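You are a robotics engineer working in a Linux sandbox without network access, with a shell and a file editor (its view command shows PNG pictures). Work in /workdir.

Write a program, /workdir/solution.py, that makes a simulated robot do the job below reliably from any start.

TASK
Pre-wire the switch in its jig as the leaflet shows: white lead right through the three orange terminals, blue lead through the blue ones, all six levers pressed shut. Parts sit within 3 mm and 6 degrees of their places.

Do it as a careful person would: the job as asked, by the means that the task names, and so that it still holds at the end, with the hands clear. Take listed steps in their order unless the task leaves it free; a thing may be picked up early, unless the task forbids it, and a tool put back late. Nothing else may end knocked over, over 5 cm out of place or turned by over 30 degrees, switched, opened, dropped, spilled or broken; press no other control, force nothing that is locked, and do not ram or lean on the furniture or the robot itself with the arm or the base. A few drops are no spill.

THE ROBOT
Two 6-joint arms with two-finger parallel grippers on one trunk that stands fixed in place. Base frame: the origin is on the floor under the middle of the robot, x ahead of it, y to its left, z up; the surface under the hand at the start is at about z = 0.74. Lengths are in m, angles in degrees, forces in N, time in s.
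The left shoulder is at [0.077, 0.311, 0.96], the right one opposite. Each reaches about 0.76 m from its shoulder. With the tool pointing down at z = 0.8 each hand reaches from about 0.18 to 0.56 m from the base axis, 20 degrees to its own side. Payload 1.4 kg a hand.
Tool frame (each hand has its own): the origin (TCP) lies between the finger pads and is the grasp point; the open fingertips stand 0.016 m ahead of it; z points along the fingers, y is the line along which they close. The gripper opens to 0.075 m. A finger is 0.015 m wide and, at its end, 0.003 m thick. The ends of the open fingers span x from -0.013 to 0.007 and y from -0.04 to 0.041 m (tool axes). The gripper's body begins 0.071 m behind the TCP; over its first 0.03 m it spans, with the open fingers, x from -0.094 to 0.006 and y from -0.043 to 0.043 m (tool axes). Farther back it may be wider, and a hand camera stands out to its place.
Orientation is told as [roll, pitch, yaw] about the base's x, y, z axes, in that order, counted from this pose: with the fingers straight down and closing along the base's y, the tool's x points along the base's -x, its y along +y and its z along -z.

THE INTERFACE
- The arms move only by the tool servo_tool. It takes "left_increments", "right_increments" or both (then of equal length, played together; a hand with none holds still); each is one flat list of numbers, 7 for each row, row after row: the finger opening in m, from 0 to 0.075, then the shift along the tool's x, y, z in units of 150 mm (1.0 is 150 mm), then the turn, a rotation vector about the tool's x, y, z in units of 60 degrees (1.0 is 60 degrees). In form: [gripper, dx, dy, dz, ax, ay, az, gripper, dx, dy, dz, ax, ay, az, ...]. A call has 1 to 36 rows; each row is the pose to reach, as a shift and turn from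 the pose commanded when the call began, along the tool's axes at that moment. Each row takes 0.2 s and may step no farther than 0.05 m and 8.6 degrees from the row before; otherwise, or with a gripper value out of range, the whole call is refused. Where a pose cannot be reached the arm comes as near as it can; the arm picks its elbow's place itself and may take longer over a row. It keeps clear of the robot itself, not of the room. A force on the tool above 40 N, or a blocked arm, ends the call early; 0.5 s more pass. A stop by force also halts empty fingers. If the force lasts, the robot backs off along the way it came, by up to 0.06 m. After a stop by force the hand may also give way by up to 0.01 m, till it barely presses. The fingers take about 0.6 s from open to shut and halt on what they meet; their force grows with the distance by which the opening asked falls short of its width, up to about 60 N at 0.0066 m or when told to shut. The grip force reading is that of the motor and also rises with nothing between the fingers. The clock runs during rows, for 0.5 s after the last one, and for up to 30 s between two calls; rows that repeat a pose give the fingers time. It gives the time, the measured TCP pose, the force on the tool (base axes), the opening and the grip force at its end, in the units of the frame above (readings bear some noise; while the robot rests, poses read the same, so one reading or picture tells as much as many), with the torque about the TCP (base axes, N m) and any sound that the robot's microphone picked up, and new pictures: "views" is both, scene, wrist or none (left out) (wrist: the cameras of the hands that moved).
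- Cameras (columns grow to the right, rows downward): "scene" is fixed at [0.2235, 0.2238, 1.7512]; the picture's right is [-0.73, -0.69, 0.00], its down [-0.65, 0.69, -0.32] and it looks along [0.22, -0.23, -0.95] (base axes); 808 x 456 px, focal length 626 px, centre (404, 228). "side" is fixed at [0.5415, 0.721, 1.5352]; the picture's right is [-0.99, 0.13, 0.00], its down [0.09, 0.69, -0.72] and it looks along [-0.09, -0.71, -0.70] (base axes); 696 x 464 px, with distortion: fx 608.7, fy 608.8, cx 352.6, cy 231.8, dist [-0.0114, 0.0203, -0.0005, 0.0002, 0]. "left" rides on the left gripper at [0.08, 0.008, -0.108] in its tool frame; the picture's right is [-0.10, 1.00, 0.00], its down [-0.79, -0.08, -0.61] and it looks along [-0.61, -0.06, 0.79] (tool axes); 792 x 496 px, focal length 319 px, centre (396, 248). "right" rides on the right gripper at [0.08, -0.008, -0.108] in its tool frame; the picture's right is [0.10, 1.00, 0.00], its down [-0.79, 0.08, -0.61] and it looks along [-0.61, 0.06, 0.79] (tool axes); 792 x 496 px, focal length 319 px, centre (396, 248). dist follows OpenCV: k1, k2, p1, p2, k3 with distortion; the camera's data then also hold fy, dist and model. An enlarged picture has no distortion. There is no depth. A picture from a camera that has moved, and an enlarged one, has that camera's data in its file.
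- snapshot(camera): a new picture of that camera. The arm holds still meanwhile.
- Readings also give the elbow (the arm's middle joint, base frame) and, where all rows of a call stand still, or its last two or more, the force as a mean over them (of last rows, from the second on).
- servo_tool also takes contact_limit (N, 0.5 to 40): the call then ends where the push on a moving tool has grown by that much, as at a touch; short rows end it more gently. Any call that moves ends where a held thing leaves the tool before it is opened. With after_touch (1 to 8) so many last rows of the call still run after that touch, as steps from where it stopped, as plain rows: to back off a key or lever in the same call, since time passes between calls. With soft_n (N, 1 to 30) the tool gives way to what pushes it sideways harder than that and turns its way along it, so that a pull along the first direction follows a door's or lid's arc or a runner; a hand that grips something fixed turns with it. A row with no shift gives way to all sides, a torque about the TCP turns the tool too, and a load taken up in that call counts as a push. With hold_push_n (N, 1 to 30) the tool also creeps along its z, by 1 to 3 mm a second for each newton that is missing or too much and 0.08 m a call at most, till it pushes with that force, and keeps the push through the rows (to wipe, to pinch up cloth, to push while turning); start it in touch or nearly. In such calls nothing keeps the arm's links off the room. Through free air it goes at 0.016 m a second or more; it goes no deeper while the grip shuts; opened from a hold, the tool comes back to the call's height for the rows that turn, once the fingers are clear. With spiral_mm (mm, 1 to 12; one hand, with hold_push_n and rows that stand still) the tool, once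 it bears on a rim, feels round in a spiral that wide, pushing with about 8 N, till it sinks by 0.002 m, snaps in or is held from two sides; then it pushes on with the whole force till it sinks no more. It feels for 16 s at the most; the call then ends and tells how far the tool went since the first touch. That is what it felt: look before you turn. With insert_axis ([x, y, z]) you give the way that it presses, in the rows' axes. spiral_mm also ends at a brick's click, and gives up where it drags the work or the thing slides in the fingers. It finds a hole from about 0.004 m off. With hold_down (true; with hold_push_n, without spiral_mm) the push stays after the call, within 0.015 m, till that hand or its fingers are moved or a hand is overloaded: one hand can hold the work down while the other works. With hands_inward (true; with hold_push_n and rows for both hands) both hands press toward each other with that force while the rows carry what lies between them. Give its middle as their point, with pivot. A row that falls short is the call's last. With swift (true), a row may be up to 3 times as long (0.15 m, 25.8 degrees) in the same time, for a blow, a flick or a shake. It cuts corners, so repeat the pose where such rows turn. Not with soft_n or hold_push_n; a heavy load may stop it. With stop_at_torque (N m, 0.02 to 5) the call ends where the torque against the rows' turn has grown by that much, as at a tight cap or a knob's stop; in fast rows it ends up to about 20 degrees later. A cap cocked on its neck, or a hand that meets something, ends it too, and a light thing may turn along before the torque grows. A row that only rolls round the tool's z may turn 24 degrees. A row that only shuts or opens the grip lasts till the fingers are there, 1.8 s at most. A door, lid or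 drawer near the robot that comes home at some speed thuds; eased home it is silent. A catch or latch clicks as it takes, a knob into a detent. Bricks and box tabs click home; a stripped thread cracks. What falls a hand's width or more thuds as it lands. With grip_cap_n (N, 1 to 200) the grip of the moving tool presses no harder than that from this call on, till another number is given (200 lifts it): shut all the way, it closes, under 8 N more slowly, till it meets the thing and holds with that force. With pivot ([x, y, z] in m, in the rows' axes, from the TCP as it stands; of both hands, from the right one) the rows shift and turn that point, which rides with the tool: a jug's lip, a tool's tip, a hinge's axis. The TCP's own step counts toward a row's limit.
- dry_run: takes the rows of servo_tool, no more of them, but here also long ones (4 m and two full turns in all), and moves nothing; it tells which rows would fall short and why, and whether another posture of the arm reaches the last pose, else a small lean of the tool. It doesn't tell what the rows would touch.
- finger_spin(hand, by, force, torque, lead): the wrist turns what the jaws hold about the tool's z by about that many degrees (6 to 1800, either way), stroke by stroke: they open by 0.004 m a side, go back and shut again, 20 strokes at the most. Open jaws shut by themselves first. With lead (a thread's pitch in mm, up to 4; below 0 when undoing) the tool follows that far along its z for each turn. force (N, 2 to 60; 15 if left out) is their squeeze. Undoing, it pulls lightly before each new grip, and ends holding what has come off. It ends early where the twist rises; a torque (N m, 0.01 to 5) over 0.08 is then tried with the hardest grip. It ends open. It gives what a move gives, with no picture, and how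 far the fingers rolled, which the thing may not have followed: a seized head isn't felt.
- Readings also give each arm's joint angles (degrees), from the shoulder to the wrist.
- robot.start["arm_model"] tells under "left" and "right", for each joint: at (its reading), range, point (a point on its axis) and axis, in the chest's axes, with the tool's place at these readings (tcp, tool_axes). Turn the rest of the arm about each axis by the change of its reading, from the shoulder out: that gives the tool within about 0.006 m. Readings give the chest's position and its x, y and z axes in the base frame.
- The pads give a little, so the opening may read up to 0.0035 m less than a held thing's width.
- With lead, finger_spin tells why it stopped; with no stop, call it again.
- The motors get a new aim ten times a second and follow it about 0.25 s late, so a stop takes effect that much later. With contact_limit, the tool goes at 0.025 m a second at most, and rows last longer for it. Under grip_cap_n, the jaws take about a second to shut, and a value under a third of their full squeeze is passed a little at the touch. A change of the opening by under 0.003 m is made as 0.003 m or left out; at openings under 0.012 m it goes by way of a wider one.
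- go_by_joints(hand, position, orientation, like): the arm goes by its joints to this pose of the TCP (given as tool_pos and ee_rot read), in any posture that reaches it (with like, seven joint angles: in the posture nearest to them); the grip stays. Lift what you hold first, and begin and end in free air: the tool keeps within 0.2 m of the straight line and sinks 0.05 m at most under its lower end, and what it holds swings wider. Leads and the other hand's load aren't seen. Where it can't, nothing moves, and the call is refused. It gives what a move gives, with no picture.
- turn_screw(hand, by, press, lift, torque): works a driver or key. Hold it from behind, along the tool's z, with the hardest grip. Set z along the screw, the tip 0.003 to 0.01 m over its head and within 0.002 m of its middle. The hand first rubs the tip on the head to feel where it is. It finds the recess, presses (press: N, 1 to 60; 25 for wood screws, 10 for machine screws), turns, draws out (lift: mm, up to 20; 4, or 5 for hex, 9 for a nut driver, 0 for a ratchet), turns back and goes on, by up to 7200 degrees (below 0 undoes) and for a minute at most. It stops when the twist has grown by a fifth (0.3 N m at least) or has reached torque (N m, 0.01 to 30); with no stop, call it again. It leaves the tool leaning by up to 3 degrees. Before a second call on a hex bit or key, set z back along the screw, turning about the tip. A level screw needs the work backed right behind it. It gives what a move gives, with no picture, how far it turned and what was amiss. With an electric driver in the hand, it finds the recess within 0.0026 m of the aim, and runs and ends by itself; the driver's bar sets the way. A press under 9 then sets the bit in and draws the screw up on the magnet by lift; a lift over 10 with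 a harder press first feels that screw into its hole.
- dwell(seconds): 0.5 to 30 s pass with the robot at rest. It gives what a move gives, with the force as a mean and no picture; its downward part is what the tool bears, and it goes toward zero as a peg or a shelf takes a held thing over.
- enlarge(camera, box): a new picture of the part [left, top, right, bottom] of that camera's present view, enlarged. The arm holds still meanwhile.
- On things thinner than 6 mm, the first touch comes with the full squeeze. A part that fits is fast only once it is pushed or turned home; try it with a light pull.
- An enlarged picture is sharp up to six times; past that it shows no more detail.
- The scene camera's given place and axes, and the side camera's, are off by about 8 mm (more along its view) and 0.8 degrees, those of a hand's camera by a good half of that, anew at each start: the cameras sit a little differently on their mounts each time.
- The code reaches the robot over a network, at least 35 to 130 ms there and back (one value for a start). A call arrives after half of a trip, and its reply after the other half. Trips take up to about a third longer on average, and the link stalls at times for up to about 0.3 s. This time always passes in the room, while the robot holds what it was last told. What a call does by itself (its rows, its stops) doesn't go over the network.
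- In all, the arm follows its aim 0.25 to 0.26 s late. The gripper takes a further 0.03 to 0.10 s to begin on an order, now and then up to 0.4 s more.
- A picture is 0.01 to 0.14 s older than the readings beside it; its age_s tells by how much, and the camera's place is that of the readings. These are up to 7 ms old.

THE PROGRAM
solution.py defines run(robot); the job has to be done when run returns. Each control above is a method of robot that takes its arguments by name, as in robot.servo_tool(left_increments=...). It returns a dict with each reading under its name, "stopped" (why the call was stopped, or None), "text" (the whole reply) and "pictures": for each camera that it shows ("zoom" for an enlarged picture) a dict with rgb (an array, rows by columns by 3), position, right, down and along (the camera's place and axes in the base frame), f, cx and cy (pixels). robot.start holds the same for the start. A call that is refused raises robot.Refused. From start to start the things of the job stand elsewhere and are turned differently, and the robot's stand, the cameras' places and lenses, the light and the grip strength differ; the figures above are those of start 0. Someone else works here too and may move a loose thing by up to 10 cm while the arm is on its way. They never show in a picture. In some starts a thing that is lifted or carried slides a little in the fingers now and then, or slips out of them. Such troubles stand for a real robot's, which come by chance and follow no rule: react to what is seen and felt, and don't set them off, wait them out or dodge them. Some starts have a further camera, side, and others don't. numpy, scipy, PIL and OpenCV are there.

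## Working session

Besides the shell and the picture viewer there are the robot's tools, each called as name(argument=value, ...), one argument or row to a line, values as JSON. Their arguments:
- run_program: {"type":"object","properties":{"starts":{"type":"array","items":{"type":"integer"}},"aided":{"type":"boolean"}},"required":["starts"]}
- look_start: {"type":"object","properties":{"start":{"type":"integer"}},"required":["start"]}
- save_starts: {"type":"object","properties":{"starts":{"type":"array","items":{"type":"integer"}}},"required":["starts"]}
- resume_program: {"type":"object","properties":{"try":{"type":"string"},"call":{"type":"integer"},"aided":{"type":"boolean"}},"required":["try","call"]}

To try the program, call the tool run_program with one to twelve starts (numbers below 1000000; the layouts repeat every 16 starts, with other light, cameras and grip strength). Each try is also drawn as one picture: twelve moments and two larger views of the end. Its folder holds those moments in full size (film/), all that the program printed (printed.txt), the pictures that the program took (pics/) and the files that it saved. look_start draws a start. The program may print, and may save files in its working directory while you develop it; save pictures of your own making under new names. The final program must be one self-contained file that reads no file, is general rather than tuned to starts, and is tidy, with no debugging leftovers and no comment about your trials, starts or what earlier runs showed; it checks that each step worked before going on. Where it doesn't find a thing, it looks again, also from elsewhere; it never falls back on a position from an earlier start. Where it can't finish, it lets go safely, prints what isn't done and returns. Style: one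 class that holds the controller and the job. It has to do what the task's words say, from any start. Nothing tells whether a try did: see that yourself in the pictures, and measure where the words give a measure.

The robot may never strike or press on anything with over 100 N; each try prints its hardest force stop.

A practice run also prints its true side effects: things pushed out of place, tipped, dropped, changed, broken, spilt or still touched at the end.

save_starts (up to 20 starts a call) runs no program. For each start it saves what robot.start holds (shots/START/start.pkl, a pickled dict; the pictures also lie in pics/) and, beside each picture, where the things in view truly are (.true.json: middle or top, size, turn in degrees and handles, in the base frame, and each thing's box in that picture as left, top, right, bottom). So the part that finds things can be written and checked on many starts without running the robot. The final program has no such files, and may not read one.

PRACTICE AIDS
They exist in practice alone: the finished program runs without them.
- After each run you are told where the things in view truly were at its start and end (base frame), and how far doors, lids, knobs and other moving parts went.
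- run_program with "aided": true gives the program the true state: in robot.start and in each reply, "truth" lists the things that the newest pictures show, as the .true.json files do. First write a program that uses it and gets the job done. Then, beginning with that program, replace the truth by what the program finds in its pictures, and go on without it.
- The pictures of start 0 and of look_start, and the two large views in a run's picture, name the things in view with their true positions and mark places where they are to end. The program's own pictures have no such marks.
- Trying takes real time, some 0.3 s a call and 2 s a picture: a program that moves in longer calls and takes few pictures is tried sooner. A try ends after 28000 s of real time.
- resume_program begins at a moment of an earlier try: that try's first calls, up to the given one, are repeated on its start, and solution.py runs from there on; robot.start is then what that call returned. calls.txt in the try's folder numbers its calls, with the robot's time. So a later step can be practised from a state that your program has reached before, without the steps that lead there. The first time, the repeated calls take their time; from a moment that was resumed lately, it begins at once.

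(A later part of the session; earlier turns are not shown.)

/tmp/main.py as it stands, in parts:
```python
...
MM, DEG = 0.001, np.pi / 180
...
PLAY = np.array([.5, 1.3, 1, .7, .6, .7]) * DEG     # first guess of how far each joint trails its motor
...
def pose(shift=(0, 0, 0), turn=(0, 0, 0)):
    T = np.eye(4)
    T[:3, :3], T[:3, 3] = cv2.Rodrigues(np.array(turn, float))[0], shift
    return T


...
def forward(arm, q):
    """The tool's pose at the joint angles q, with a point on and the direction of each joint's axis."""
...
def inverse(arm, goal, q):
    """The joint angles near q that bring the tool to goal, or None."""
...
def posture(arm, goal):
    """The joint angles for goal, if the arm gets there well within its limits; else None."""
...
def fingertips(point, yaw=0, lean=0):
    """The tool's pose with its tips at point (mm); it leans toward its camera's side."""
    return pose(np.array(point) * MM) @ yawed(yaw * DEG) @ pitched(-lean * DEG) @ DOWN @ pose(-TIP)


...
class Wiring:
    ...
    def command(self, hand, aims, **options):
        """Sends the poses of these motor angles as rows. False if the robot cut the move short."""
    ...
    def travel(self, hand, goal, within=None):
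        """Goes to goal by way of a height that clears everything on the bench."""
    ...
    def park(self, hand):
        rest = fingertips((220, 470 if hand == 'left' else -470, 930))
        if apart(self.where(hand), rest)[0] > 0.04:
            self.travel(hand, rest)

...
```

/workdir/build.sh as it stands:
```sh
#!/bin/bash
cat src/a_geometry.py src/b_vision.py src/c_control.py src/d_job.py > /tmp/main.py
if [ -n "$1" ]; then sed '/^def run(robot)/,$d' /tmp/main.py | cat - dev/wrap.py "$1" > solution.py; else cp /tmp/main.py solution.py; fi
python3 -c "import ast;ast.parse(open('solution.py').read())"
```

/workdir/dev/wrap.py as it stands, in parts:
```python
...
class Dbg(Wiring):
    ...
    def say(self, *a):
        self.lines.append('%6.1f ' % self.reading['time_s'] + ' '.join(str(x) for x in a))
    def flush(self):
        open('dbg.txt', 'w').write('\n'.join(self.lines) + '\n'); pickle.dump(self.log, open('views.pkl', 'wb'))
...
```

```bash
cd /workdir && cat src/d_job.py && cat dev/wrap.py && cat dev/x3.py dev/an3.py dev/x1.py
```

```text
    # ------------------------------------------------------------ finding the things

    def calibrate(self, hand):
        """Learns how the hand's camera sits from the open fingertips."""
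        self.fingers(hand, WIDE)
        return self.measure(self.look(hand, hand, margin=0.012), hand)

    def survey(self):
        """Finds jig, rack and switch in the scene picture."""
        view = self.picture('scene')
        middle = pose((0.46, 0, BENCH_Z))
        for name in ('jig', 'rack', 'switch'):
            starts = search(view, self.shape(name), middle, (0.2, 0.42), np.arange(0, 360, 10) * DEG, count=1)
            self.enter(name, None, starts[0], sigmas(30, 30, .5, .2, .2, 10))
            self.spot(self.look('scene', name, margin=0.03), name, 0.02, 8)
        return view

    def map_clutter(self, view):
        """Notes how far each spot of the bench is from things that are no part of this job."""
        view.T, cell = self.where(view.camera), 4 * MM
        grid, odds = overhead(view, np.array([0.54, 0.04, BENCH_Z]), (65, 115), cell)
        ours = np.isfinite(cast(self.others(None), view.T[:3, 3], grid.reshape(-1, 3))[0]).reshape(grid.shape[:2])
        taken = (odds[..., BENCH] + odds[..., DARK] < 0.25) & ~binary_dilation(ours, iterations=4)
        taken = binary_opening(taken, np.ones((2, 2)))
        taken |= binary_closing(taken, iterations=3)
        unseen = odds.max(-1) < 0.2
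        self.clutter = Record(origin=grid[0, 0, :2], cell=cell, low=distance_transform_edt(~(taken | unseen)) * cell,
                              tall=(distance_transform_edt(~taken) - distance_transform_edt(taken)) * cell)

    def prepare(self):
        for hand in HANDS:
            self.park(hand)
            self.calibrate(hand)
        scene = self.survey()
        for hand in HANDS:
            jig = self.where('jig')[:3, 3]
            self.face(hand, jig, self.bearing(hand, jig), 55, 0.28)
            self.spot(self.look(hand, 'jig', margin=0.05), 'jig', 0.05)
            self.park(hand)
        self.map_clutter(scene)

    # ------------------------------------------------------------ picking and placing

    def grasps(self, name):
        """(cost, the tool's pose in the thing's frame) for each way to hold it."""
        if name == 'switch':
            return [(lean / 20 + (yaw % 180) / 300, fingertips((0, 0, 13), yaw, lean))
                    for yaw in (0, 90, 180, 270) for lean in (0, 15, 30)]
        return [(0, fingertips((LEAD_HOLD, 0, -4), 180))]

    def effort(self, hand, T):
        cost = self.strain(hand, T)
        return cost if cost == np.inf or posture(self.arms[hand], raised(T, 0.05)) is not None else np.inf

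    def plan(self, name, start, goals):
        """The easiest hand and grasp to take name from start to one of the (cost, pose) goals."""
        best = Record(cost=np.inf)
        for hand, (cost, grasp) in product(HANDS, self.grasps(name)):
            cost += self.effort(hand, start @ grasp) if cost < best.cost else 0
            for extra, goal in goals:
                if cost + extra < best.cost:
                    total = cost + extra + self.effort(hand, goal @ grasp)
                    if total < best.cost:
                        best = Record(cost=total, hand=hand, grasp=grasp, goal=goal)
        return best

    def free_spots(self, name, height):
        """Poses on the bare bench in front of the jig."""
        things = [carry(self.where(n), self.shape(n).points) for n in THINGS if n != name and n in self.frames]
        spots = np.array([(x, y, BENCH_Z + height) for x in (0.36, 0.32) for y in np.arange(-0.2, 0.21, 0.04)])
        room = norm(spots[:, None, :2] - np.vstack(things)[:, :2], axis=2).min(1)
        room = np.minimum(room, self.clutter_at(spots)[0])
        chosen = spots[np.argsort(np.abs(spots[:, 1]) - spots[:, 0] - 10 * np.minimum(room, 0.075))[:2]]
        return [pose(spot) @ yawed(yaw * DEG) for spot in chosen for yaw in range(0, 360, 45)]

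    def route(self, name, goal):
        """A plan straight to goal or, where that is too awkward, to a spot from which it is easy."""
        start = self.where(name)
        direct = self.plan(name, start, [(0, goal)])
        if direct.cost < DETOUR:
            return direct
        spots = [(DETOUR + self.plan(name, spot, [(0, goal)]).cost, spot) for spot in self.free_spots(name, 0)]
        return min(direct, self.plan(name, start, spots), key=lambda plan: plan.cost)

    def pick(self, name, hand, grasp):
        """Takes name up. False if it is not where it was or the fingers get no hold of it."""
        opening, width = (WIDE, 0.04) if name == 'switch' else (0.024, 0.001)
        self.park(OTHER[hand])
        self.fingers(hand, opening)
        self.travel(hand, self.hover(hand, self.where(name) @ grasp, 0.09))
        self.loosen(name, sigmas(2, 2, 0, 0, 0, 2))
        if not self.spot(self.look(hand, name, margin=0.03), name, 0.02):
            return False
        self.move(hand, backed(self.where(name) @ grasp, 0.04), 1.5 * MM)
        if not self.measure(self.look(hand, name), name):
            return False
        self.move(hand, self.where(name) @ grasp, 0.7 * MM, pace=0.008)
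        held = self.fingers(hand, 0) > width
        self.attach(name, hand, sigmas(1.5, 1.5, 1, 2, 2, 2))
        self.move(hand, raised(self.where(hand), 0.05))
        return held and self.measure(self.look(hand, name), name)

    def hover(self, hand, T, distance):
        """The pose as far as can be reached, up to distance, behind T."""
        poses = [backed(T, d) for d in np.linspace(distance, 0.04, 4)]
        return next((P for P in poses if posture(self.arms[hand], P) is not None), raised(T, 0.05))

    def put(self, name, hand, goal):
        """Sets name down at goal, which is given in the jig's frame, and lets go."""
        def over(height):
            return raised(self.where('jig') @ goal, height) @ inv(self.frames[name].T)

        self.travel(hand, over(0.035), 1.5 * MM)
        for height in (0.035, 0.016):
            self.move(hand, over(height), 0.5 * MM)
            view = self.look(hand, name, 'jig')
            self.measure(view, 'jig')
            self.loosen(name, sigmas(1, 1, 1, 2, 2, 2))
            self.measure(view, name)
        self.settle(hand, over(0.016))
        self.follow(hand, self.line(hand, [over(-0.003)], 0.003), free=False)
        self.attach(name, 'jig', sigmas(1, 1, 1, 1, 1, 1))
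        self.fingers(hand, WIDE)
        self.move(hand, backed(self.where(hand), 0.07))
        view = self.look(hand, name, 'jig')
        self.measure(view, 'jig')
        return self.measure(view, name)


import time, pickle, sys
np.set_printoptions(precision=2, suppress=True, linewidth=200)
U = np.repeat([1000, 1 / DEG], 3)
class Dbg(Wiring):
    verbose = False
    def __init__(self, robot):
        self.n = 0; self.lines = []; self.truth = {}; self.log = []
        super().__init__(robot); self.reading = robot.start; self.keep(robot.start)
    def keep(self, r):
        for t in r.get('truth', []): self.truth[t['name']] = t
    def say(self, *a):
        self.lines.append('%6.1f ' % self.reading['time_s'] + ' '.join(str(x) for x in a))
    def flush(self):
        open('dbg.txt', 'w').write('\n'.join(self.lines) + '\n'); pickle.dump(self.log, open('views.pkl', 'wb'))
    def picture(self, camera, about=None, margin=0.015):
        rb = self.robot; me = self
        class P:
            def __getattr__(s, k):
                def f(**kw):
                    r = getattr(rb, k)(**kw); me.keep(r); me.pic = list(r['pictures'].values())[0]; return r
                return f
        self.robot = P()
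        try: v = super().picture(camera, about, margin)
        finally: self.robot = rb
        self.n += 1; v.n = self.n; v.im = v.rgb.astype(np.uint8).copy(); v.png = cv2.imencode('.jpg', self.pic['rgb'][:, :, ::-1], [1, 95])[1]
        cv2.imwrite('v%03d.jpg' % v.n, v.im[:, :, ::-1]); return v
    def state(self):
        return dict(T={n: self.where(n) for n in self.frames}, P=self.covariance.copy(), levers=dict(self.levers), opening={h: a.opening for h, a in self.arms.items()},
                    q={h: a.q.copy() for h, a in self.arms.items()}, parent={n: f.parent for n, f in self.frames.items()}, truth=dict(self.truth))
    def measure(self, view, name, starts=(None,), least=0.5):
        T0 = inv(self.where(view.camera)) @ self.where(name); before = self.state(); t = time.time()
        H = adjoint(inv(self.where(name))) @ (self.sway(name) - self.sway(view.camera)); S = H @ self.covariance @ H.T + np.diag(FIT_NOISE ** 2)
        ok = super().measure(view, name, starts, least); f = self.last_fit
        Tc = before['T'][view.camera]; d = twist(inv(Tc @ T0) @ f.T)
        self.say('v%d' % view.n, view.camera, name, 'OK' if ok else 'FAIL', 'share %.2f n %d' % (f.share, f.count), 'inn', d * U, 'sig', np.sqrt(np.diag(S)) * U, 'chi %.1f' % np.sqrt(d @ solve(S, d)))
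        v = Record(**vars(view)); v.T = Tc
        e = outline(v, self.shape(name), f.T, [(self.shape(n), before['T'][n]) for n in self.frames if n != name and not n.endswith('camera')])
        if len(e.pixels):
            off, w = match(v, e, 3)
            for p, o, k in zip(e.pixels, off, w):
                cv2.circle(view.im, tuple((p * 16).round().astype(int)), 16, (0, 255, 0) if k > .3 and abs(o) < 1.5 else (255, 0, 255) if k > .3 else (255, 0, 0), -1, cv2.LINE_AA, 4)
        cv2.imwrite('v%03d.jpg' % view.n, view.im[:, :, ::-1])
        self.log.append(dict(n=view.n, png=view.png, f=view.f, centre=view.centre, bench=view.bench, camera=view.camera, name=name, ok=ok, share=f.share, before=before, after=self.state(), S=S, fit=f.T, starts=starts))
        return ok
    def note(self, reply):
        super().note(reply); self.keep(reply)
        extra = [k for k in reply if not (k.startswith('left') or k.startswith('right') or k.startswith('chest') or k in ('time_s', 'text', 'truth', 'pictures', 'stopped'))]
        if reply['stopped'] or extra: self.say('REPLY', reply['stopped'], {k: reply[k] for k in extra})
    def follow(self, hand, path, free=True, rest=1, **options):
        r = super().follow(hand, path, free, rest, **options); arm = self.arms[hand]
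        goal = forward(arm, path[-1])[0]; T = self.where(hand)
        if self.verbose: self.say('  follow', hand, len(path), 'to', goal[:3, 3] * 1000, 'err', (T[:3, 3] - goal[:3, 3]) * 1000, 'dq', (self.joints(hand) - path[-1]) / DEG, 'way', arm.way.astype(int), 'F', self.reading[hand + '_contact_force'], 'w', round(arm.opening * 1000, 1))
        return r
    def tell(self, name):
        key = {'switch': 'lever-terminal switch', 'white': 'white bridge lead', 'blue': 'blue bridge lead'}[name]
        T = self.where(name); t = self.truth.get(key)
        self.say('TELL', name, carry(T, (0, 0, .014 if name == 'switch' else 0)) * 1000, 'yaw %.1f' % (heading(T) / DEG), 'truth', t and (t['centre'], t['yaw'], t['tilt']))
def run(robot):
    w = Dbg(robot); rng = np.random.default_rng(1); data = []
    try:
        hand = 'right'; arm = w.arms[hand]; w.park('left')
        T0 = fingertips((490, -120, 880), 90, 0); w.travel(hand, T0); q0 = posture(arm, T0)
        def rec(tag, **k): data.append(dict(tag=tag, q=arm.q.copy(), T=read_pose(w.reading, hand), **k))
        w.command(hand, [arm.q] * 2); rec('start')
        for hold in (1, 2):
            for k in range(30):
                q = arm.q.copy(); s = np.where(np.abs(q0 - q) > 1 * DEG, np.sign(q0 - q), rng.choice([-1, 1], 6)); a = s * PLAY * rng.uniform(.9, 2.4, 6)
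                w.command(hand, [q + a] * hold + [q, q]); rec('pulse%d' % hold, before=q, a=a)
        for n, top in ((6, 2.2), (10, 2.2), (10, 1.8)):
            for k in range(10):
                q = q0 + rng.normal(0, .6, 6) * DEG; b = arm.q.copy()
                w.command(hand, [q + PLAY * A * (-1) ** i for i, A in enumerate(np.linspace(top, .9, n))] + [q]); rec('dither%d_%.1f' % (n, top), before=b, aim=q)
    finally: pickle.dump(data, open('data.pkl', 'wb')); w.flush()
import sys,pickle,numpy as np
np.set_printoptions(precision=2,suppress=True,linewidth=220)
for run in sys.argv[1:]:
    D=pickle.load(open(run+'/data.pkl','rb'))
    for tag in sorted({d['tag'] for d in D}):
        E=[d for d in D if d['tag']==tag]
        if tag.startswith('pulse'):
            print(run,tag)
            for j in range(6):
                P=sorted((np.degrees(d['a'][j]),np.degrees(d['q'][j]-d['before'][j])) for d in E)
                print(j,' '.join('%.1f:%.2f'%p for p in P))
        elif tag.startswith('dither'):
            e=np.degrees([d['q']-d['aim'] for d in E]); print(tag,'mean',e.mean(0),'std',e.std(0))
def run(robot):
    w = Dbg(robot); w.verbose = True
    try:
        w.prepare(); w.tell('switch')
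        for k in range(2):
            goal = w.where('jig') @ pose((0, 0, .018)); t = time.time()
            p = w.route('switch', goal); w.say('plan', p.cost, p.hand, twist(p.grasp) * U, twist(p.goal) * U, time.time() - t)
            G = inv(w.where('jig')) @ p.goal
            w.say('pick', w.pick('switch', p.hand, p.grasp), twist(inv(p.grasp) @ inv(w.frames['switch'].T)) * U, w.arms[p.hand].opening, w.reading[p.hand + '_grasp_force']); w.tell('switch')
            w.say('put', w.put('switch', p.hand, G)); w.tell('switch')
            w.say('in jig', twist(w.frames['switch'].T) * U)
            if p.goal is goal: break
        for h in HANDS: w.say(h, 'offset', w.arms[h].offset / DEG, 'lag', w.arms[h].lag.T / DEG)
    finally: w.flush()
```

View /workdir/start0/pics/000_scene.png

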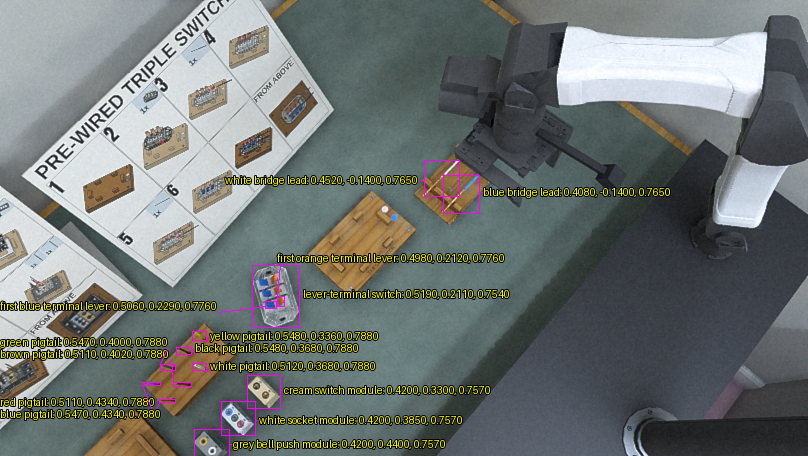

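```bash
cd /workdir && sed -i 's/fingertips((490, -120, 880), 90, 0)/fingertips((450, -150, 830), 90, 0)/' dev/x3.py && ./build.sh dev/x3.py && ls runs runs/* | head -80
```

```text
runs:
002_start0
003_start12
004_start12
005_start2
006_start12
007_start12
008_start12
009_start12
010_start12
010_start3

runs/002_start0:
calls.txt
film
film.png
pics
printed.txt
solution.py

runs/003_start12:
calls.txt
film
film.png
log.pkl
pics
printed.txt
solution.py

runs/004_start12:
calls.txt
film
film.png
log.pkl
pics
printed.txt
solution.py

runs/005_start2:
calls.txt
film
film.png
log.pkl
pics
printed.txt
solution.py

runs/006_start12:
calls.txt
film
film.png
log.pkl
pics
printed.txt
solution.py

runs/007_start12:
calls.txt
clutter.png
dbg.txt
film
film.png
pics
printed.txt
solution.py
v001.jpg
v002.jpg
v003.jpg
v004.jpg
v005.jpg
v006.jpg
v007.jpg
v008.jpg
views.pkl

runs/008_start12:
calls.txt
dbg.txt
film
film.png
```

run_program(
  starts=[12,3],
  aided=true,
)

```text
start 12: the program ran to its end; ended at 189 s after 94 calls; force stops 0; side effects: none; picture: runs/011_start12/film.png
truly, at the start (base frame, m): lever-terminal switch middle [0.46, 0.137, 0.754], turned 90.0 degrees; white bridge lead middle [0.452, -0.24, 0.765], turned -90.0 degrees; blue bridge lead middle [0.408, -0.24, 0.765], turned -90.0 degrees; grey bell push module middle [0.42, 0.34, 0.757], turned -90.0 degrees; white socket module middle [0.42, 0.285, 0.757], turned -90.0 degrees; red pigtail middle [0.511, 0.334, 0.788], turned -90.0 degrees; brown pigtail middle [0.512, 0.302, 0.788], turned -90.0 degrees; cream switch module middle [0.42, 0.23, 0.757], turned -90.0 degrees; white pigtail middle [0.512, 0.268, 0.788], turned -90.0 degrees; blue pigtail middle [0.547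, 0.333, 0.788], turned -90.0 degrees; green pigtail middle [0.547, 0.3, 0.788], turned -90.0 degrees; black pigtail middle [0.548, 0.268, 0.788], turned -90.0 degrees; first orange terminal lever middle [0.45, 0.156, 0.776], turned to 60.0 degrees (shut 0.0, open 60.0); yellow pigtail middle [0.548, 0.236, 0.788], turned -90.0 degrees; white face plate middle [0.44, 0.655, 0.757], turned -90.0 degrees; first blue terminal lever middle [0.469, 0.156, 0.776], turned to 60.0 degrees (shut 0.0, open 60.0)
truly, at the end (base frame, m): lever-terminal switch middle [0.46, 0.137, 0.754], turned 90.0 degrees; white bridge lead middle [0.452, -0.24, 0.765], turned -90.0 degrees; blue bridge lead middle [0.408, -0.24, 0.765], turned -90.0 degrees; triple switch leaflet middle [0.727, -0.166, 0.873], turned -110.0 degrees; third orange terminal lever middle [0.45, 0.117, 0.776], turned to 60.0 degrees (shut 0.0, open 60.0); third blue terminal lever middle [0.469, 0.117, 0.776], turned to 60.0 degrees (shut 0.0, open 60.0); second orange terminal lever middle [0.45, 0.137, 0.776], turned to 60.0 degrees (shut 0.0, open 60.0); second blue terminal lever middle [0.469, 0.137, 0.776], turned to 60.0 degrees (shut 0.0, open 60.0); grey bell push module middle [0.42, 0.34, 0.757], turned -90.0 degrees; first orange terminal lever middle [0.45, 0.156, 0.776], turned to 60.0 degrees (shut 0.0, open 60.0); first blue terminal lever middle [0.469, 0.156, 0.776], turned to 60.0 degrees (shut 0.0, open 60.0); white socket module middle [0.42, 0.285, 0.757], turned -90.0 degrees; white face plate middle [0.44, 0.655, 0.757], turned -90.0 degrees; red pigtail middle [0.511, 0.334, 0.788], turned -90.0 degrees; cream switch module middle [0.42, 0.23, 0.757], turned -90.0 degrees; brown pigtail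 middle [0.512, 0.302, 0.788], turned -90.0 degrees
truly, parts that move: first orange terminal lever turns from 0 (shut) to 60 (open) degrees: 60 at the start, 60 to 60 on the way, 60 at the end; first blue terminal lever turns from 0 (shut) to 60 (open) degrees: 60 at the start, 60 to 60 on the way, 60 at the end; third orange terminal lever turns from 0 (shut) to 60 (open) degrees: 60 at the start, 60 to 60 on the way, 60 at the end; third blue terminal lever turns from 0 (shut) to 60 (open) degrees: 60 at the start, 60 to 60 on the way, 60 at the end; second orange terminal lever turns from 0 (shut) to 60 (open) degrees: 60 at the start, 60 to 60 on the way, 60 at the end; second blue terminal lever turns from 0 (shut) to 60 (open) degrees: 60 at the start, 60 to 60 on the way, 60 at the end

start 3: the program ran to its end; ended at 197 s after 95 calls; force stops 0; side effects: none; picture: runs/011_start3/film.png
truly, at the start (base frame, m): lever-terminal switch middle [0.497, 0.184, 0.754], turned -147.0 degrees; white bridge lead middle [0.502, -0.19, 0.765], turned -90.0 degrees; blue bridge lead middle [0.458, -0.19, 0.765], turned -90.0 degrees; first blue terminal lever middle [0.475, 0.182, 0.776], turned to 60.0 degrees (shut 0.0, open 60.0); first orange terminal lever middle [0.486, 0.166, 0.776], turned to 60.0 degrees (shut 0.0, open 60.0); second blue terminal lever middle [0.492, 0.192, 0.776], turned to 60.0 degrees (shut 0.0, open 60.0); second orange terminal lever middle [0.502, 0.177, 0.776], turned to 60.0 degrees (shut 0.0, open 60.0); third blue terminal lever middle [0.508, 0.203, 0.776], turned to 60.0 degrees (shut 0.0, open 60.0); third orange terminal lever middle [0.518, 0.187, 0.776], turned to 60.0 degrees (shut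 0.0, open 60.0); cream switch module middle [0.47, 0.28, 0.757], turned -90.0 degrees; white socket module middle [0.47, 0.335, 0.757], turned -90.0 degrees
truly, at the end (base frame, m): lever-terminal switch middle [0.497, 0.184, 0.754], turned -147.0 degrees; white bridge lead middle [0.502, -0.19, 0.765], turned -90.0 degrees; blue bridge lead middle [0.458, -0.19, 0.765], turned -90.0 degrees; grey bell push module middle [0.47, 0.39, 0.757], turned -90.0 degrees; first orange terminal lever middle [0.486, 0.166, 0.776], turned to 60.0 degrees (shut 0.0, open 60.0); second orange terminal lever middle [0.502, 0.177, 0.776], turned to 60.0 degrees (shut 0.0, open 60.0); triple switch leaflet middle [0.805, -0.13, 0.873], turned -77.0 degrees; first blue terminal lever middle [0.475, 0.182, 0.776], turned to 60.0 degrees (shut 0.0, open 60.0); white socket module middle [0.47, 0.335, 0.757], turned -90.0 degrees; third orange terminal lever middle [0.518, 0.187, 0.776], turned to 60.0 degrees (shut 0.0, open 60.0); second blue terminal lever middle [0.492, 0.192, 0.776], turned to 60.0 degrees (shut 0.0, open 60.0); third blue terminal lever middle [0.508, 0.203, 0.776], turned to 60.0 degrees (shut 0.0, open 60.0); cream switch module middle [0.47, 0.28, 0.757], turned -90.0 degrees; red pigtail middle [0.561, 0.384, 0.788], turned -90.0 degrees; brown pigtail middle [0.562, 0.352, 0.788], turned -90.0 degrees; white face plate middle [0.49, 0.705, 0.757], turned -90.0 degrees
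truly, parts that move: first blue terminal lever turns from 0 (shut) to 60 (open) degrees: 60 at the start, 60 to 60 on the way, 60 at the end; first orange terminal lever turns from 0 (shut) to 60 (open) degrees: 60 at the start, 60 to 60 on the way, 60 at the end; second blue terminal lever turns from 0 (shut) to 60 (open) degrees: 60 at the start, 60 to 60 on the way, 60 at the end; second orange terminal lever turns from 0 (shut) to 60 (open) degrees: 60 at the start, 60 to 60 on the way, 60 at the end; third blue terminal lever turns from 0 (shut) to 60 (open) degrees: 60 at the start, 60 to 60 on the way, 60 at the end; third orange terminal lever turns from 0 (shut) to 60 (open) degrees: 60 at the start, 60 to 60 on the way, 60 at the end
```

```bash
cd /workdir && python3 dev/an3.py runs/011_start12 runs/011_start3
```

```text
dither10_1.8 mean [-0.1   0.03  0.15  0.11 -0.03 -0.09] std [0.05 0.19 0.27 0.2  0.13 0.07]
dither10_2.2 mean [-0.08 -0.1   0.26 -0.   -0.03 -0.07] std [0.07 0.15 0.24 0.13 0.07 0.11]
dither6_2.2 mean [-0.06 -0.01  0.24  0.13  0.03 -0.03] std [0.06 0.25 0.28 0.15 0.1  0.08]
runs/011_start12 pulse1
0 -1.2:-0.03 -1.1:-0.08 -1.1:-0.13 -1.1:-0.01 -1.1:-0.18 -0.9:-0.05 -0.7:-0.01 -0.7:0.04 -0.7:-0.05 -0.7:-0.06 -0.7:-0.03 -0.6:-0.07 -0.5:-0.09 -0.5:0.00 -0.5:-0.00 -0.5:0.05 0.5:0.02 0.5:-0.05 0.6:0.10 0.6:0.05 0.7:-0.02 0.7:0.13 0.7:-0.02 0.7:0.11 0.8:0.02 0.9:-0.01 1.0:0.02 1.0:-0.02 1.1:0.09 1.1:0.01
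1 -3.0:-0.11 -2.9:0.01 -2.8:-0.20 -2.7:-0.15 -2.7:0.00 -2.4:-0.00 -2.2:0.03 -2.1:-0.08 -1.8:0.07 -1.5:0.11 -1.4:0.00 -1.4:-0.01 -1.3:0.01 -1.3:0.07 -1.2:-0.04 1.2:0.05 1.5:-0.03 1.7:0.06 1.7:-0.07 1.8:0.08 1.9:-0.01 1.9:-0.05 2.1:-0.03 2.2:0.03 2.4:-0.04 2.4:0.14 2.5:0.52 2.7:0.03 2.8:0.01 3.0:0.63
2 -2.3:-0.43 -2.3:-0.05 -2.1:0.05 -2.1:-0.24 -2.0:-0.07 -2.0:0.02 -2.0:0.13 -1.9:0.10 -1.8:0.10 -1.8:-0.07 -1.7:-0.03 -1.6:-0.42 -1.4:-0.10 -1.2:0.04 -1.1:-0.09 -1.0:-0.05 -1.0:0.04 -0.9:0.04 -0.9:0.01 -0.9:-0.05 1.0:0.33 1.2:0.05 1.4:-0.00 1.5:0.19 1.5:-0.12 1.8:0.31 2.1:-0.01 2.2:0.68 2.3:0.06 2.4:0.97
3 -1.7:-0.40 -1.7:-0.26 -1.6:-0.24 -1.6:-0.49 -1.5:-0.08 -1.5:-0.25 -1.5:-0.09 -1.4:-0.17 -1.4:-0.22 -1.3:-0.09 -1.2:-0.07 -1.1:-0.00 -1.0:-0.06 -0.9:0.06 -0.8:0.10 -0.7:0.01 0.8:0.17 0.8:0.23 0.8:-0.09 0.9:-0.07 1.0:-0.15 1.1:0.01 1.1:-0.02 1.1:0.07 1.3:0.08 1.4:0.36 1.5:-0.07 1.5:0.49 1.6:0.32 1.6:0.29
4 -1.2:-0.08 -1.2:-0.05 -1.2:-0.09 -1.1:0.04 -1.0:-0.09 -1.0:0.00 -0.9:-0.08 -0.9:0.00 -0.9:0.00 -0.9:0.05 -0.7:0.00 -0.7:0.00 -0.5:-0.05 0.7:-0.00 0.7:0.00 0.7:0.09 0.8:-0.04 0.8:0.01 0.9:-0.05 0.9:0.00 0.9:-0.00 0.9:0.00 0.9:-0.00 1.0:0.00 1.1:0.04 1.1:0.05 1.2:-0.00 1.3:0.08 1.4:0.09 1.4:0.08
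5 -1.6:-0.28 -1.5:-0.29 -1.5:-0.19 -1.5:-0.17 -1.3:-0.09 -1.2:-0.03 -1.1:-0.16 -1.1:-0.00 -1.0:-0.04 -1.0:-0.05 -1.0:0.04 -1.0:-0.01 -1.0:-0.07 -0.9:-0.02 -0.9:-0.12 -0.8:0.01 -0.7:0.03 0.7:0.00 0.8:-0.08 0.8:-0.01 1.1:0.15 1.1:0.04 1.2:-0.02 1.3:0.20 1.3:0.06 1.3:0.21 1.4:0.17 1.5:0.10 1.6:0.32 1.7:0.04
runs/011_start12 pulse2
0 -1.2:-0.27 -1.0:-0.04 -1.0:-0.11 -1.0:-0.14 -1.0:-0.22 -0.9:-0.23 -0.8:0.01 -0.8:-0.14 -0.8:0.07 -0.6:-0.08 -0.5:-0.06 -0.5:-0.12 -0.5:-0.08 0.5:0.01 0.6:-0.13 0.6:0.03 0.7:-0.04 0.7:-0.03 0.7:0.07 0.7:-0.07 0.7:0.20 0.8:-0.03 0.8:-0.06 0.9:0.03 1.0:0.09 1.0:0.08 1.1:-0.01 1.1:0.51 1.1:0.41 1.1:0.28
1 -3.0:-1.16 -3.0:-0.85 -2.9:-0.75 -2.9:-1.00 -2.8:-0.83 -2.6:-0.59 -2.4:-1.02 -2.3:-0.43 -2.1:-0.33 -2.0:-0.37 -2.0:-0.32 -1.9:-0.17 -1.9:-0.00 -1.9:-0.38 -1.9:0.01 -1.8:-0.29 -1.4:-0.00 -1.3:0.02 1.3:0.02 1.3:0.04 1.9:0.01 1.9:0.37 2.1:0.29 2.2:0.46 2.3:0.97 2.4:0.59 2.4:1.25 2.5:0.92 3.0:1.36 3.0:1.38
2 -2.4:-0.94 -2.3:-0.79 -2.3:-0.36 -2.3:-0.98 -2.2:-0.97 -2.1:-0.42 -2.1:0.09 -1.7:-0.09 -1.7:-0.08 -1.7:-0.30 -1.7:0.04 -1.6:-0.55 -1.5:-0.36 -1.5:-0.05 -1.4:0.06 -1.3:-0.11 -1.3:-0.45 -1.2:-0.07 -1.2:-0.46 -1.0:0.09 -1.0:-0.07 -1.0:0.09 -0.9:0.01 1.0:0.00 1.5:0.74 1.5:0.61 1.5:0.55 1.7:0.95 1.9:1.41 2.4:1.46
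3 -1.7:-0.35 -1.6:-0.61 -1.5:-0.47 -1.5:-0.51 -1.3:-0.30 -1.2:-0.43 -1.1:-0.33 -1.1:0.04 -1.0:0.00 -0.9:-0.08 -0.8:-0.02 -0.8:-0.27 -0.8:-0.26 -0.8:-0.13 -0.7:0.03 0.7:0.25 0.7:0.31 0.8:0.24 0.8:0.16 0.9:0.15 1.1:0.14 1.2:0.05 1.3:0.31 1.3:0.25 1.3:0.37 1.3:0.84 1.4:0.64 1.6:0.12 1.6:0.81 1.7:0.75
4 -1.4:-0.31 -1.4:-0.41 -1.4:-0.36 -1.2:-0.27 -1.2:-0.32 -1.1:-0.14 -1.1:-0.27 -1.0:-0.16 -0.9:-0.12 -0.9:-0.01 -0.8:0.04 -0.8:-0.13 -0.7:-0.00 -0.7:0.03 -0.6:0.01 0.7:0.01 0.8:0.00 0.8:0.01 0.8:0.02 0.9:-0.04 0.9:0.13 0.9:0.03 1.0:0.14 1.0:0.09 1.0:0.11 1.1:0.20 1.2:0.30 1.3:0.21 1.4:0.27 1.4:0.31
5 -1.6:-0.53 -1.5:-0.30 -1.4:-0.52 -1.4:-0.49 -1.4:-0.44 -1.4:-0.43 -1.2:-0.13 -1.0:-0.18 -0.9:-0.06 -0.9:-0.14 -0.9:-0.19 -0.8:-0.01 -0.7:-0.13 -0.6:-0.03 0.6:0.01 0.7:-0.01 0.8:0.02 1.0:0.06 1.0:0.22 1.0:-0.06 1.1:0.07 1.1:0.23 1.1:0.11 1.3:0.18 1.4:0.57 1.4:0.41 1.5:0.48 1.5:0.70 1.6:0.37 1.6:0.32
dither10_1.8 mean [-0.1   0.26  0.1   0.08 -0.01 -0.  ] std [0.06 0.17 0.17 0.11 0.05 0.06]
dither10_2.2 mean [-0.05  0.22 -0.02  0.09  0.01 -0.09] std [0.06 0.09 0.17 0.11 0.06 0.08]
dither6_2.2 mean [-0.04  0.1   0.33  0.01  0.06  0.01] std [0.04 0.09 0.12 0.08 0.08 0.11]
runs/011_start3 pulse1
0 -1.2:-0.10 -1.1:-0.09 -1.1:-0.10 -1.1:-0.07 -1.1:-0.06 -0.9:-0.01 -0.7:-0.05 -0.7:0.05 -0.7:-0.03 -0.7:0.02 -0.7:0.01 -0.6:-0.07 -0.5:-0.00 -0.5:-0.06 -0.5:-0.04 -0.5:-0.01 0.5:0.03 0.5:-0.09 0.6:0.05 0.6:-0.02 0.7:-0.13 0.7:-0.11 0.7:0.02 0.7:0.06 0.8:-0.00 0.9:0.06 1.0:-0.02 1.0:0.03 1.1:-0.03 1.1:0.06
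1 -3.0:-0.23 -2.9:-0.04 -2.8:-0.08 -2.7:-0.26 -2.7:-0.05 -2.7:-0.08 -2.4:0.01 -2.4:-0.01 -2.2:0.01 -2.2:-0.01 -2.1:-0.01 -1.9:-0.07 -1.9:0.03 -1.8:-0.02 -1.7:-0.07 -1.5:0.05 -1.4:0.00 -1.4:0.04 -1.3:0.05 -1.3:-0.00 -1.2:-0.01 -1.2:0.07 1.5:-0.03 1.7:-0.01 1.8:-0.04 2.1:0.17 2.4:0.23 2.5:0.25 2.8:0.52 3.0:0.69
2 -2.4:-0.36 -2.3:-0.70 -2.3:-0.10 -2.1:-0.03 -2.1:-0.35 -2.0:-0.19 -2.0:-0.15 -2.0:-0.01 -1.9:-0.53 -1.8:-0.05 -1.8:-0.04 -1.7:0.01 -1.6:-0.19 -1.5:-0.05 -1.2:-0.06 -1.1:0.06 -1.0:0.01 -1.0:-0.12 -0.9:0.13 -0.9:-0.05 0.9:0.01 1.0:0.02 1.2:0.07 1.4:0.25 1.4:0.19 1.5:0.30 1.8:0.31 2.1:0.75 2.2:0.21 2.3:0.63
3 -1.7:-0.31 -1.7:-0.30 -1.6:-0.23 -1.6:-0.35 -1.5:-0.32 -1.5:-0.28 -1.5:-0.08 -1.4:-0.14 -1.4:-0.16 -1.3:-0.12 -1.2:-0.04 -0.9:0.01 -0.8:-0.02 -0.7:-0.10 0.8:0.17 0.8:0.10 0.8:-0.10 0.9:0.17 1.0:-0.01 1.0:-0.00 1.1:-0.01 1.1:0.02 1.1:0.35 1.1:0.04 1.3:0.31 1.4:0.17 1.5:0.36 1.5:0.14 1.6:0.34 1.6:0.29
4 -1.2:-0.04 -1.2:-0.14 -1.2:-0.09 -1.1:-0.09 -1.0:-0.09 -1.0:-0.00 -0.9:0.00 -0.9:-0.08 -0.9:-0.09 -0.9:0.04 -0.7:-0.09 -0.7:-0.04 -0.5:-0.00 0.7:-0.00 0.7:0.00 0.7:0.04 0.8:-0.04 0.8:-0.08 0.9:0.08 0.9:-0.00 0.9:0.03 0.9:0.05 0.9:0.05 1.0:0.14 1.1:0.00 1.1:0.01 1.2:0.00 1.3:0.03 1.4:0.10 1.4:0.13
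5 -1.6:-0.27 -1.5:-0.25 -1.5:-0.46 -1.5:-0.18 -1.3:-0.10 -1.2:-0.10 -1.1:-0.27 -1.1:-0.25 -1.0:-0.11 -1.0:-0.09 -1.0:-0.01 -1.0:-0.13 -1.0:-0.05 -0.9:-0.16 -0.9:-0.17 -0.8:0.00 -0.7:-0.01 0.7:0.04 0.8:-0.02 0.8:0.15 1.1:0.17 1.1:0.25 1.2:0.16 1.3:0.14 1.3:0.19 1.3:0.17 1.4:0.21 1.5:0.26 1.6:0.20 1.7:0.27
runs/011_start3 pulse2
0 -1.2:-0.36 -1.1:-0.35 -1.0:-0.36 -1.0:-0.25 -1.0:-0.18 -0.9:-0.28 -0.9:-0.19 -0.8:-0.08 -0.8:-0.15 -0.6:-0.09 -0.5:-0.04 -0.5:-0.03 -0.5:-0.09 0.5:0.00 0.6:-0.03 0.6:0.06 0.7:0.07 0.7:-0.05 0.7:0.06 0.7:-0.00 0.7:-0.01 0.8:0.14 0.8:0.20 0.8:0.19 1.0:0.13 1.0:0.20 1.0:0.19 1.1:0.26 1.1:0.33 1.1:0.20
1 -3.0:-1.21 -3.0:-1.27 -3.0:-0.67 -2.9:-0.95 -2.9:-0.86 -2.8:-0.69 -2.6:-0.60 -2.4:-0.21 -2.3:-0.34 -2.2:-0.35 -2.1:-0.18 -2.1:-0.13 -2.0:0.01 -2.0:-0.05 -1.9:0.03 -1.9:-0.03 -1.9:-0.10 -1.8:-0.09 -1.4:0.01 -1.3:-0.02 -1.3:0.05 1.3:0.09 1.9:0.59 1.9:0.74 1.9:0.91 2.3:1.09 2.4:1.06 2.4:1.04 2.5:1.04 3.0:1.75
2 -2.3:-1.08 -2.3:-0.66 -2.1:-0.82 -2.1:-1.02 -1.7:-0.78 -1.7:-0.45 -1.7:-0.82 -1.6:-0.24 -1.5:-0.40 -1.5:-0.18 -1.5:-0.52 -1.5:-0.14 -1.4:-0.10 -1.3:-0.18 -1.2:-0.09 -1.2:-0.01 -1.0:0.01 -1.0:-0.18 -1.0:-0.29 -1.0:-0.11 0.9:0.00 1.3:0.96 1.5:0.57 1.7:0.96 1.7:0.76 1.9:0.72 2.2:0.93 2.3:0.70 2.4:0.72 2.4:0.93
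3 -1.7:-0.70 -1.6:-0.57 -1.5:-0.44 -1.5:-0.28 -1.3:-0.59 -1.3:-0.13 -1.2:-0.24 -1.1:-0.27 -1.1:-0.32 -1.0:-0.30 -0.9:0.04 -0.8:-0.20 -0.8:0.08 -0.7:0.00 0.7:0.12 0.7:0.02 0.8:0.14 0.8:0.44 0.8:0.28 0.8:0.17 0.9:0.16 1.1:0.15 1.2:0.14 1.3:0.31 1.3:0.50 1.3:0.20 1.4:0.11 1.6:0.62 1.6:0.84 1.7:0.85
4 -1.4:-0.49 -1.4:-0.49 -1.4:-0.31 -1.2:-0.50 -1.2:-0.23 -1.1:-0.27 -1.1:-0.09 -1.0:-0.15 -0.9:-0.18 -0.9:-0.08 -0.8:-0.13 -0.8:-0.04 -0.7:-0.04 -0.7:-0.10 -0.6:-0.07 0.7:-0.01 0.8:0.08 0.8:0.10 0.8:0.01 0.9:0.09 0.9:0.17 0.9:0.00 1.0:0.14 1.0:0.22 1.0:0.42 1.1:0.23 1.2:0.36 1.3:0.29 1.4:0.43 1.4:0.37
5 -1.6:-0.58 -1.5:-0.60 -1.4:-0.50 -1.4:-0.36 -1.4:-0.41 -1.4:-0.64 -1.4:-0.44 -1.2:-0.46 -1.0:-0.36 -0.9:-0.10 -0.9:-0.15 -0.9:-0.29 -0.8:-0.08 -0.7:-0.13 -0.6:-0.05 0.6:0.00 0.7:0.13 0.8:0.12 1.0:0.19 1.0:0.43 1.0:0.36 1.1:0.21 1.1:0.36 1.1:0.26 1.3:0.42 1.4:0.59 1.5:0.47 1.5:0.44 1.6:0.58 1.6:0.41
```

```bash
cd /workdir && cat > dev/x4.py <<'EOF'
def run(robot):
    w = Dbg(robot); rng = np.random.default_rng(1); data = []
    SH = PLAY * [1, 1, -1, 1, 1, 1]
    try:
        hand = 'right'; arm = w.arms[hand]; w.park('left')
        T0 = fingertips((470, -120, 830), 0, 15); w.travel(hand, T0); q0 = posture(arm, T0)
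        def shake(aims, levels):
            aims = list(aims) + [aims[-1]] * (len(levels) - len(aims))
            w.command(hand, [a + SH * A * (-1) ** i for i, (a, A) in enumerate(zip(aims, levels))])
        def err(q): return (forward(arm, arm.q)[0] - forward(arm, q)[0])[:3, 3] * 1000
        sag = np.zeros(6)
        for name, first, later, gain in (('A', np.r_[np.linspace(2.8, 1.4, 8), 0], np.r_[np.linspace(2.8, 1.4, 8), 0], .5),
                                         ('B', np.r_[np.linspace(2.8, 1.4, 8), 0], np.r_[np.linspace(2.0, 1.4, 6), 0], 1),
                                         ('C', np.r_[np.linspace(3.4, 1.6, 10), 0], np.r_[np.linspace(2.4, 1.6, 6), 0], .8)):
            for k in range(6):
                q = q0 + rng.normal(0, 1.5, 6) * DEG; E = []; Q = []; s = sag.copy()
                shake([q + s], [0])
                for it in range(4):
                    shake([q + s], later if it else first); E.append(err(q)); Q.append((arm.q - q) / DEG)
                    if it == 0: sag += .3 * (q - arm.q)
                    s += gain * (q - arm.q)
                w.say(name, norm(E, axis=1), 'first', E[0], Q[0], 'last', E[-1], Q[-1])
        w.say('sag', sag / DEG)
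        for A in (1.6, 2.2, 2.8):
            for sgn in (1, -1):
                Ts = [pose((0, sgn * (-.025 + .002 * k), 0)) @ T0 for k in range(26)]
                qs = [inverse(arm, T, q0) for T in Ts]
                shake([qs[0] + sag], np.r_[np.linspace(2.8, 1.4, 8), 0]); w.say('line start', A, err(qs[0]))
                for k in range(1, 26, 5):
                    shake([q + sag for q in qs[k:k + 5]], [A] * 6 + [0]); w.say('   line', A, sgn, err(qs[k + 4]), (arm.q - qs[k + 4]) / DEG)
    finally: w.flush()
EOF
./build.sh dev/x4.py
```

```text
(no output)
```

run_program(
  starts=[5],
  aided=true,
)

```text
start 5: the program ran to its end; ended at 264 s after 129 calls; force stops 0; side effects: none; picture: runs/012_start5/film.png
truly, at the start (base frame, m): lever-terminal switch middle [0.423, 0.184, 0.754], turned 98.0 degrees; white bridge lead middle [0.452, -0.19, 0.765], turned -90.0 degrees; blue bridge lead middle [0.408, -0.19, 0.765], turned -90.0 degrees; third orange terminal lever middle [0.416, 0.163, 0.776], turned to 60.0 degrees (shut 0.0, open 60.0); second orange terminal lever middle [0.414, 0.183, 0.776], turned to 60.0 degrees (shut 0.0, open 60.0); third blue terminal lever middle [0.435, 0.166, 0.776], turned to 60.0 degrees (shut 0.0, open 60.0); first orange terminal lever middle [0.411, 0.202, 0.776], turned to 60.0 degrees (shut 0.0, open 60.0); second blue terminal lever middle [0.432, 0.185, 0.776], turned to 60.0 degrees (shut 0.0, open 60.0); first blue terminal lever middle [0.43, 0.205, 0.776], turned to 60.0 degrees (shut 0.0, open 60.0); cream switch module middle [0.42, 0.28, 0.757], turned -90.0 degrees; triple switch leaflet middle [0.65, -0.135, 0.873], turned -90.0 degrees; white socket module middle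 [0.42, 0.335, 0.757], turned -90.0 degrees; white pigtail middle [0.512, 0.318, 0.788], turned -90.0 degrees; yellow pigtail middle [0.548, 0.286, 0.788], turned -90.0 degrees; black pigtail middle [0.548, 0.318, 0.788], turned -90.0 degrees; brown pigtail middle [0.512, 0.352, 0.788], turned -90.0 degrees
truly, at the end (base frame, m): lever-terminal switch middle [0.423, 0.184, 0.754], turned 98.0 degrees; white bridge lead middle [0.452, -0.19, 0.765], turned -90.0 degrees; blue bridge lead middle [0.408, -0.19, 0.765], turned -90.0 degrees; triple switch leaflet middle [0.65, -0.135, 0.873], turned -90.0 degrees; grey bell push module middle [0.42, 0.39, 0.757], turned -90.0 degrees; white socket module middle [0.42, 0.335, 0.757], turned -90.0 degrees; third orange terminal lever middle [0.416, 0.163, 0.776], turned to 60.0 degrees (shut 0.0, open 60.0); third blue terminal lever middle [0.435, 0.166, 0.776], turned to 60.0 degrees (shut 0.0, open 60.0); cream switch module middle [0.42, 0.28, 0.757], turned -90.0 degrees; second orange terminal lever middle [0.414, 0.183, 0.776], turned to 60.0 degrees (shut 0.0, open 60.0); second blue terminal lever middle [0.432, 0.185, 0.776], turned to 60.0 degrees (shut 0.0, open 60.0); red pigtail middle [0.511, 0.384, 0.788], turned -90.0 degrees; brown pigtail middle [0.512, 0.352, 0.788], turned -90.0 degrees; first orange terminal lever middle [0.411, 0.202, 0.776], turned to 60.0 degrees (shut 0.0, open 60.0); first blue terminal lever middle [0.43, 0.205, 0.776], turned to 60.0 degrees (shut 0.0, open 60.0); white pigtail middle [0.512, 0.318, 0.788], turned -90.0 degrees
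truly, parts that move: third orange terminal lever turns from 0 (shut) to 60 (open) degrees: 60 at the start, 60 to 60 on the way, 60 at the end; second orange terminal lever turns from 0 (shut) to 60 (open) degrees: 60 at the start, 60 to 60 on the way, 60 at the end; third blue terminal lever turns from 0 (shut) to 60 (open) degrees: 60 at the start, 60 to 60 on the way, 60 at the end; first orange terminal lever turns from 0 (shut) to 60 (open) degrees: 60 at the start, 60 to 60 on the way, 60 at the end; second blue terminal lever turns from 0 (shut) to 60 (open) degrees: 60 at the start, 60 to 60 on the way, 60 at the end; first blue terminal lever turns from 0 (shut) to 60 (open) degrees: 60 at the start, 60 to 60 on the way, 60 at the end
```

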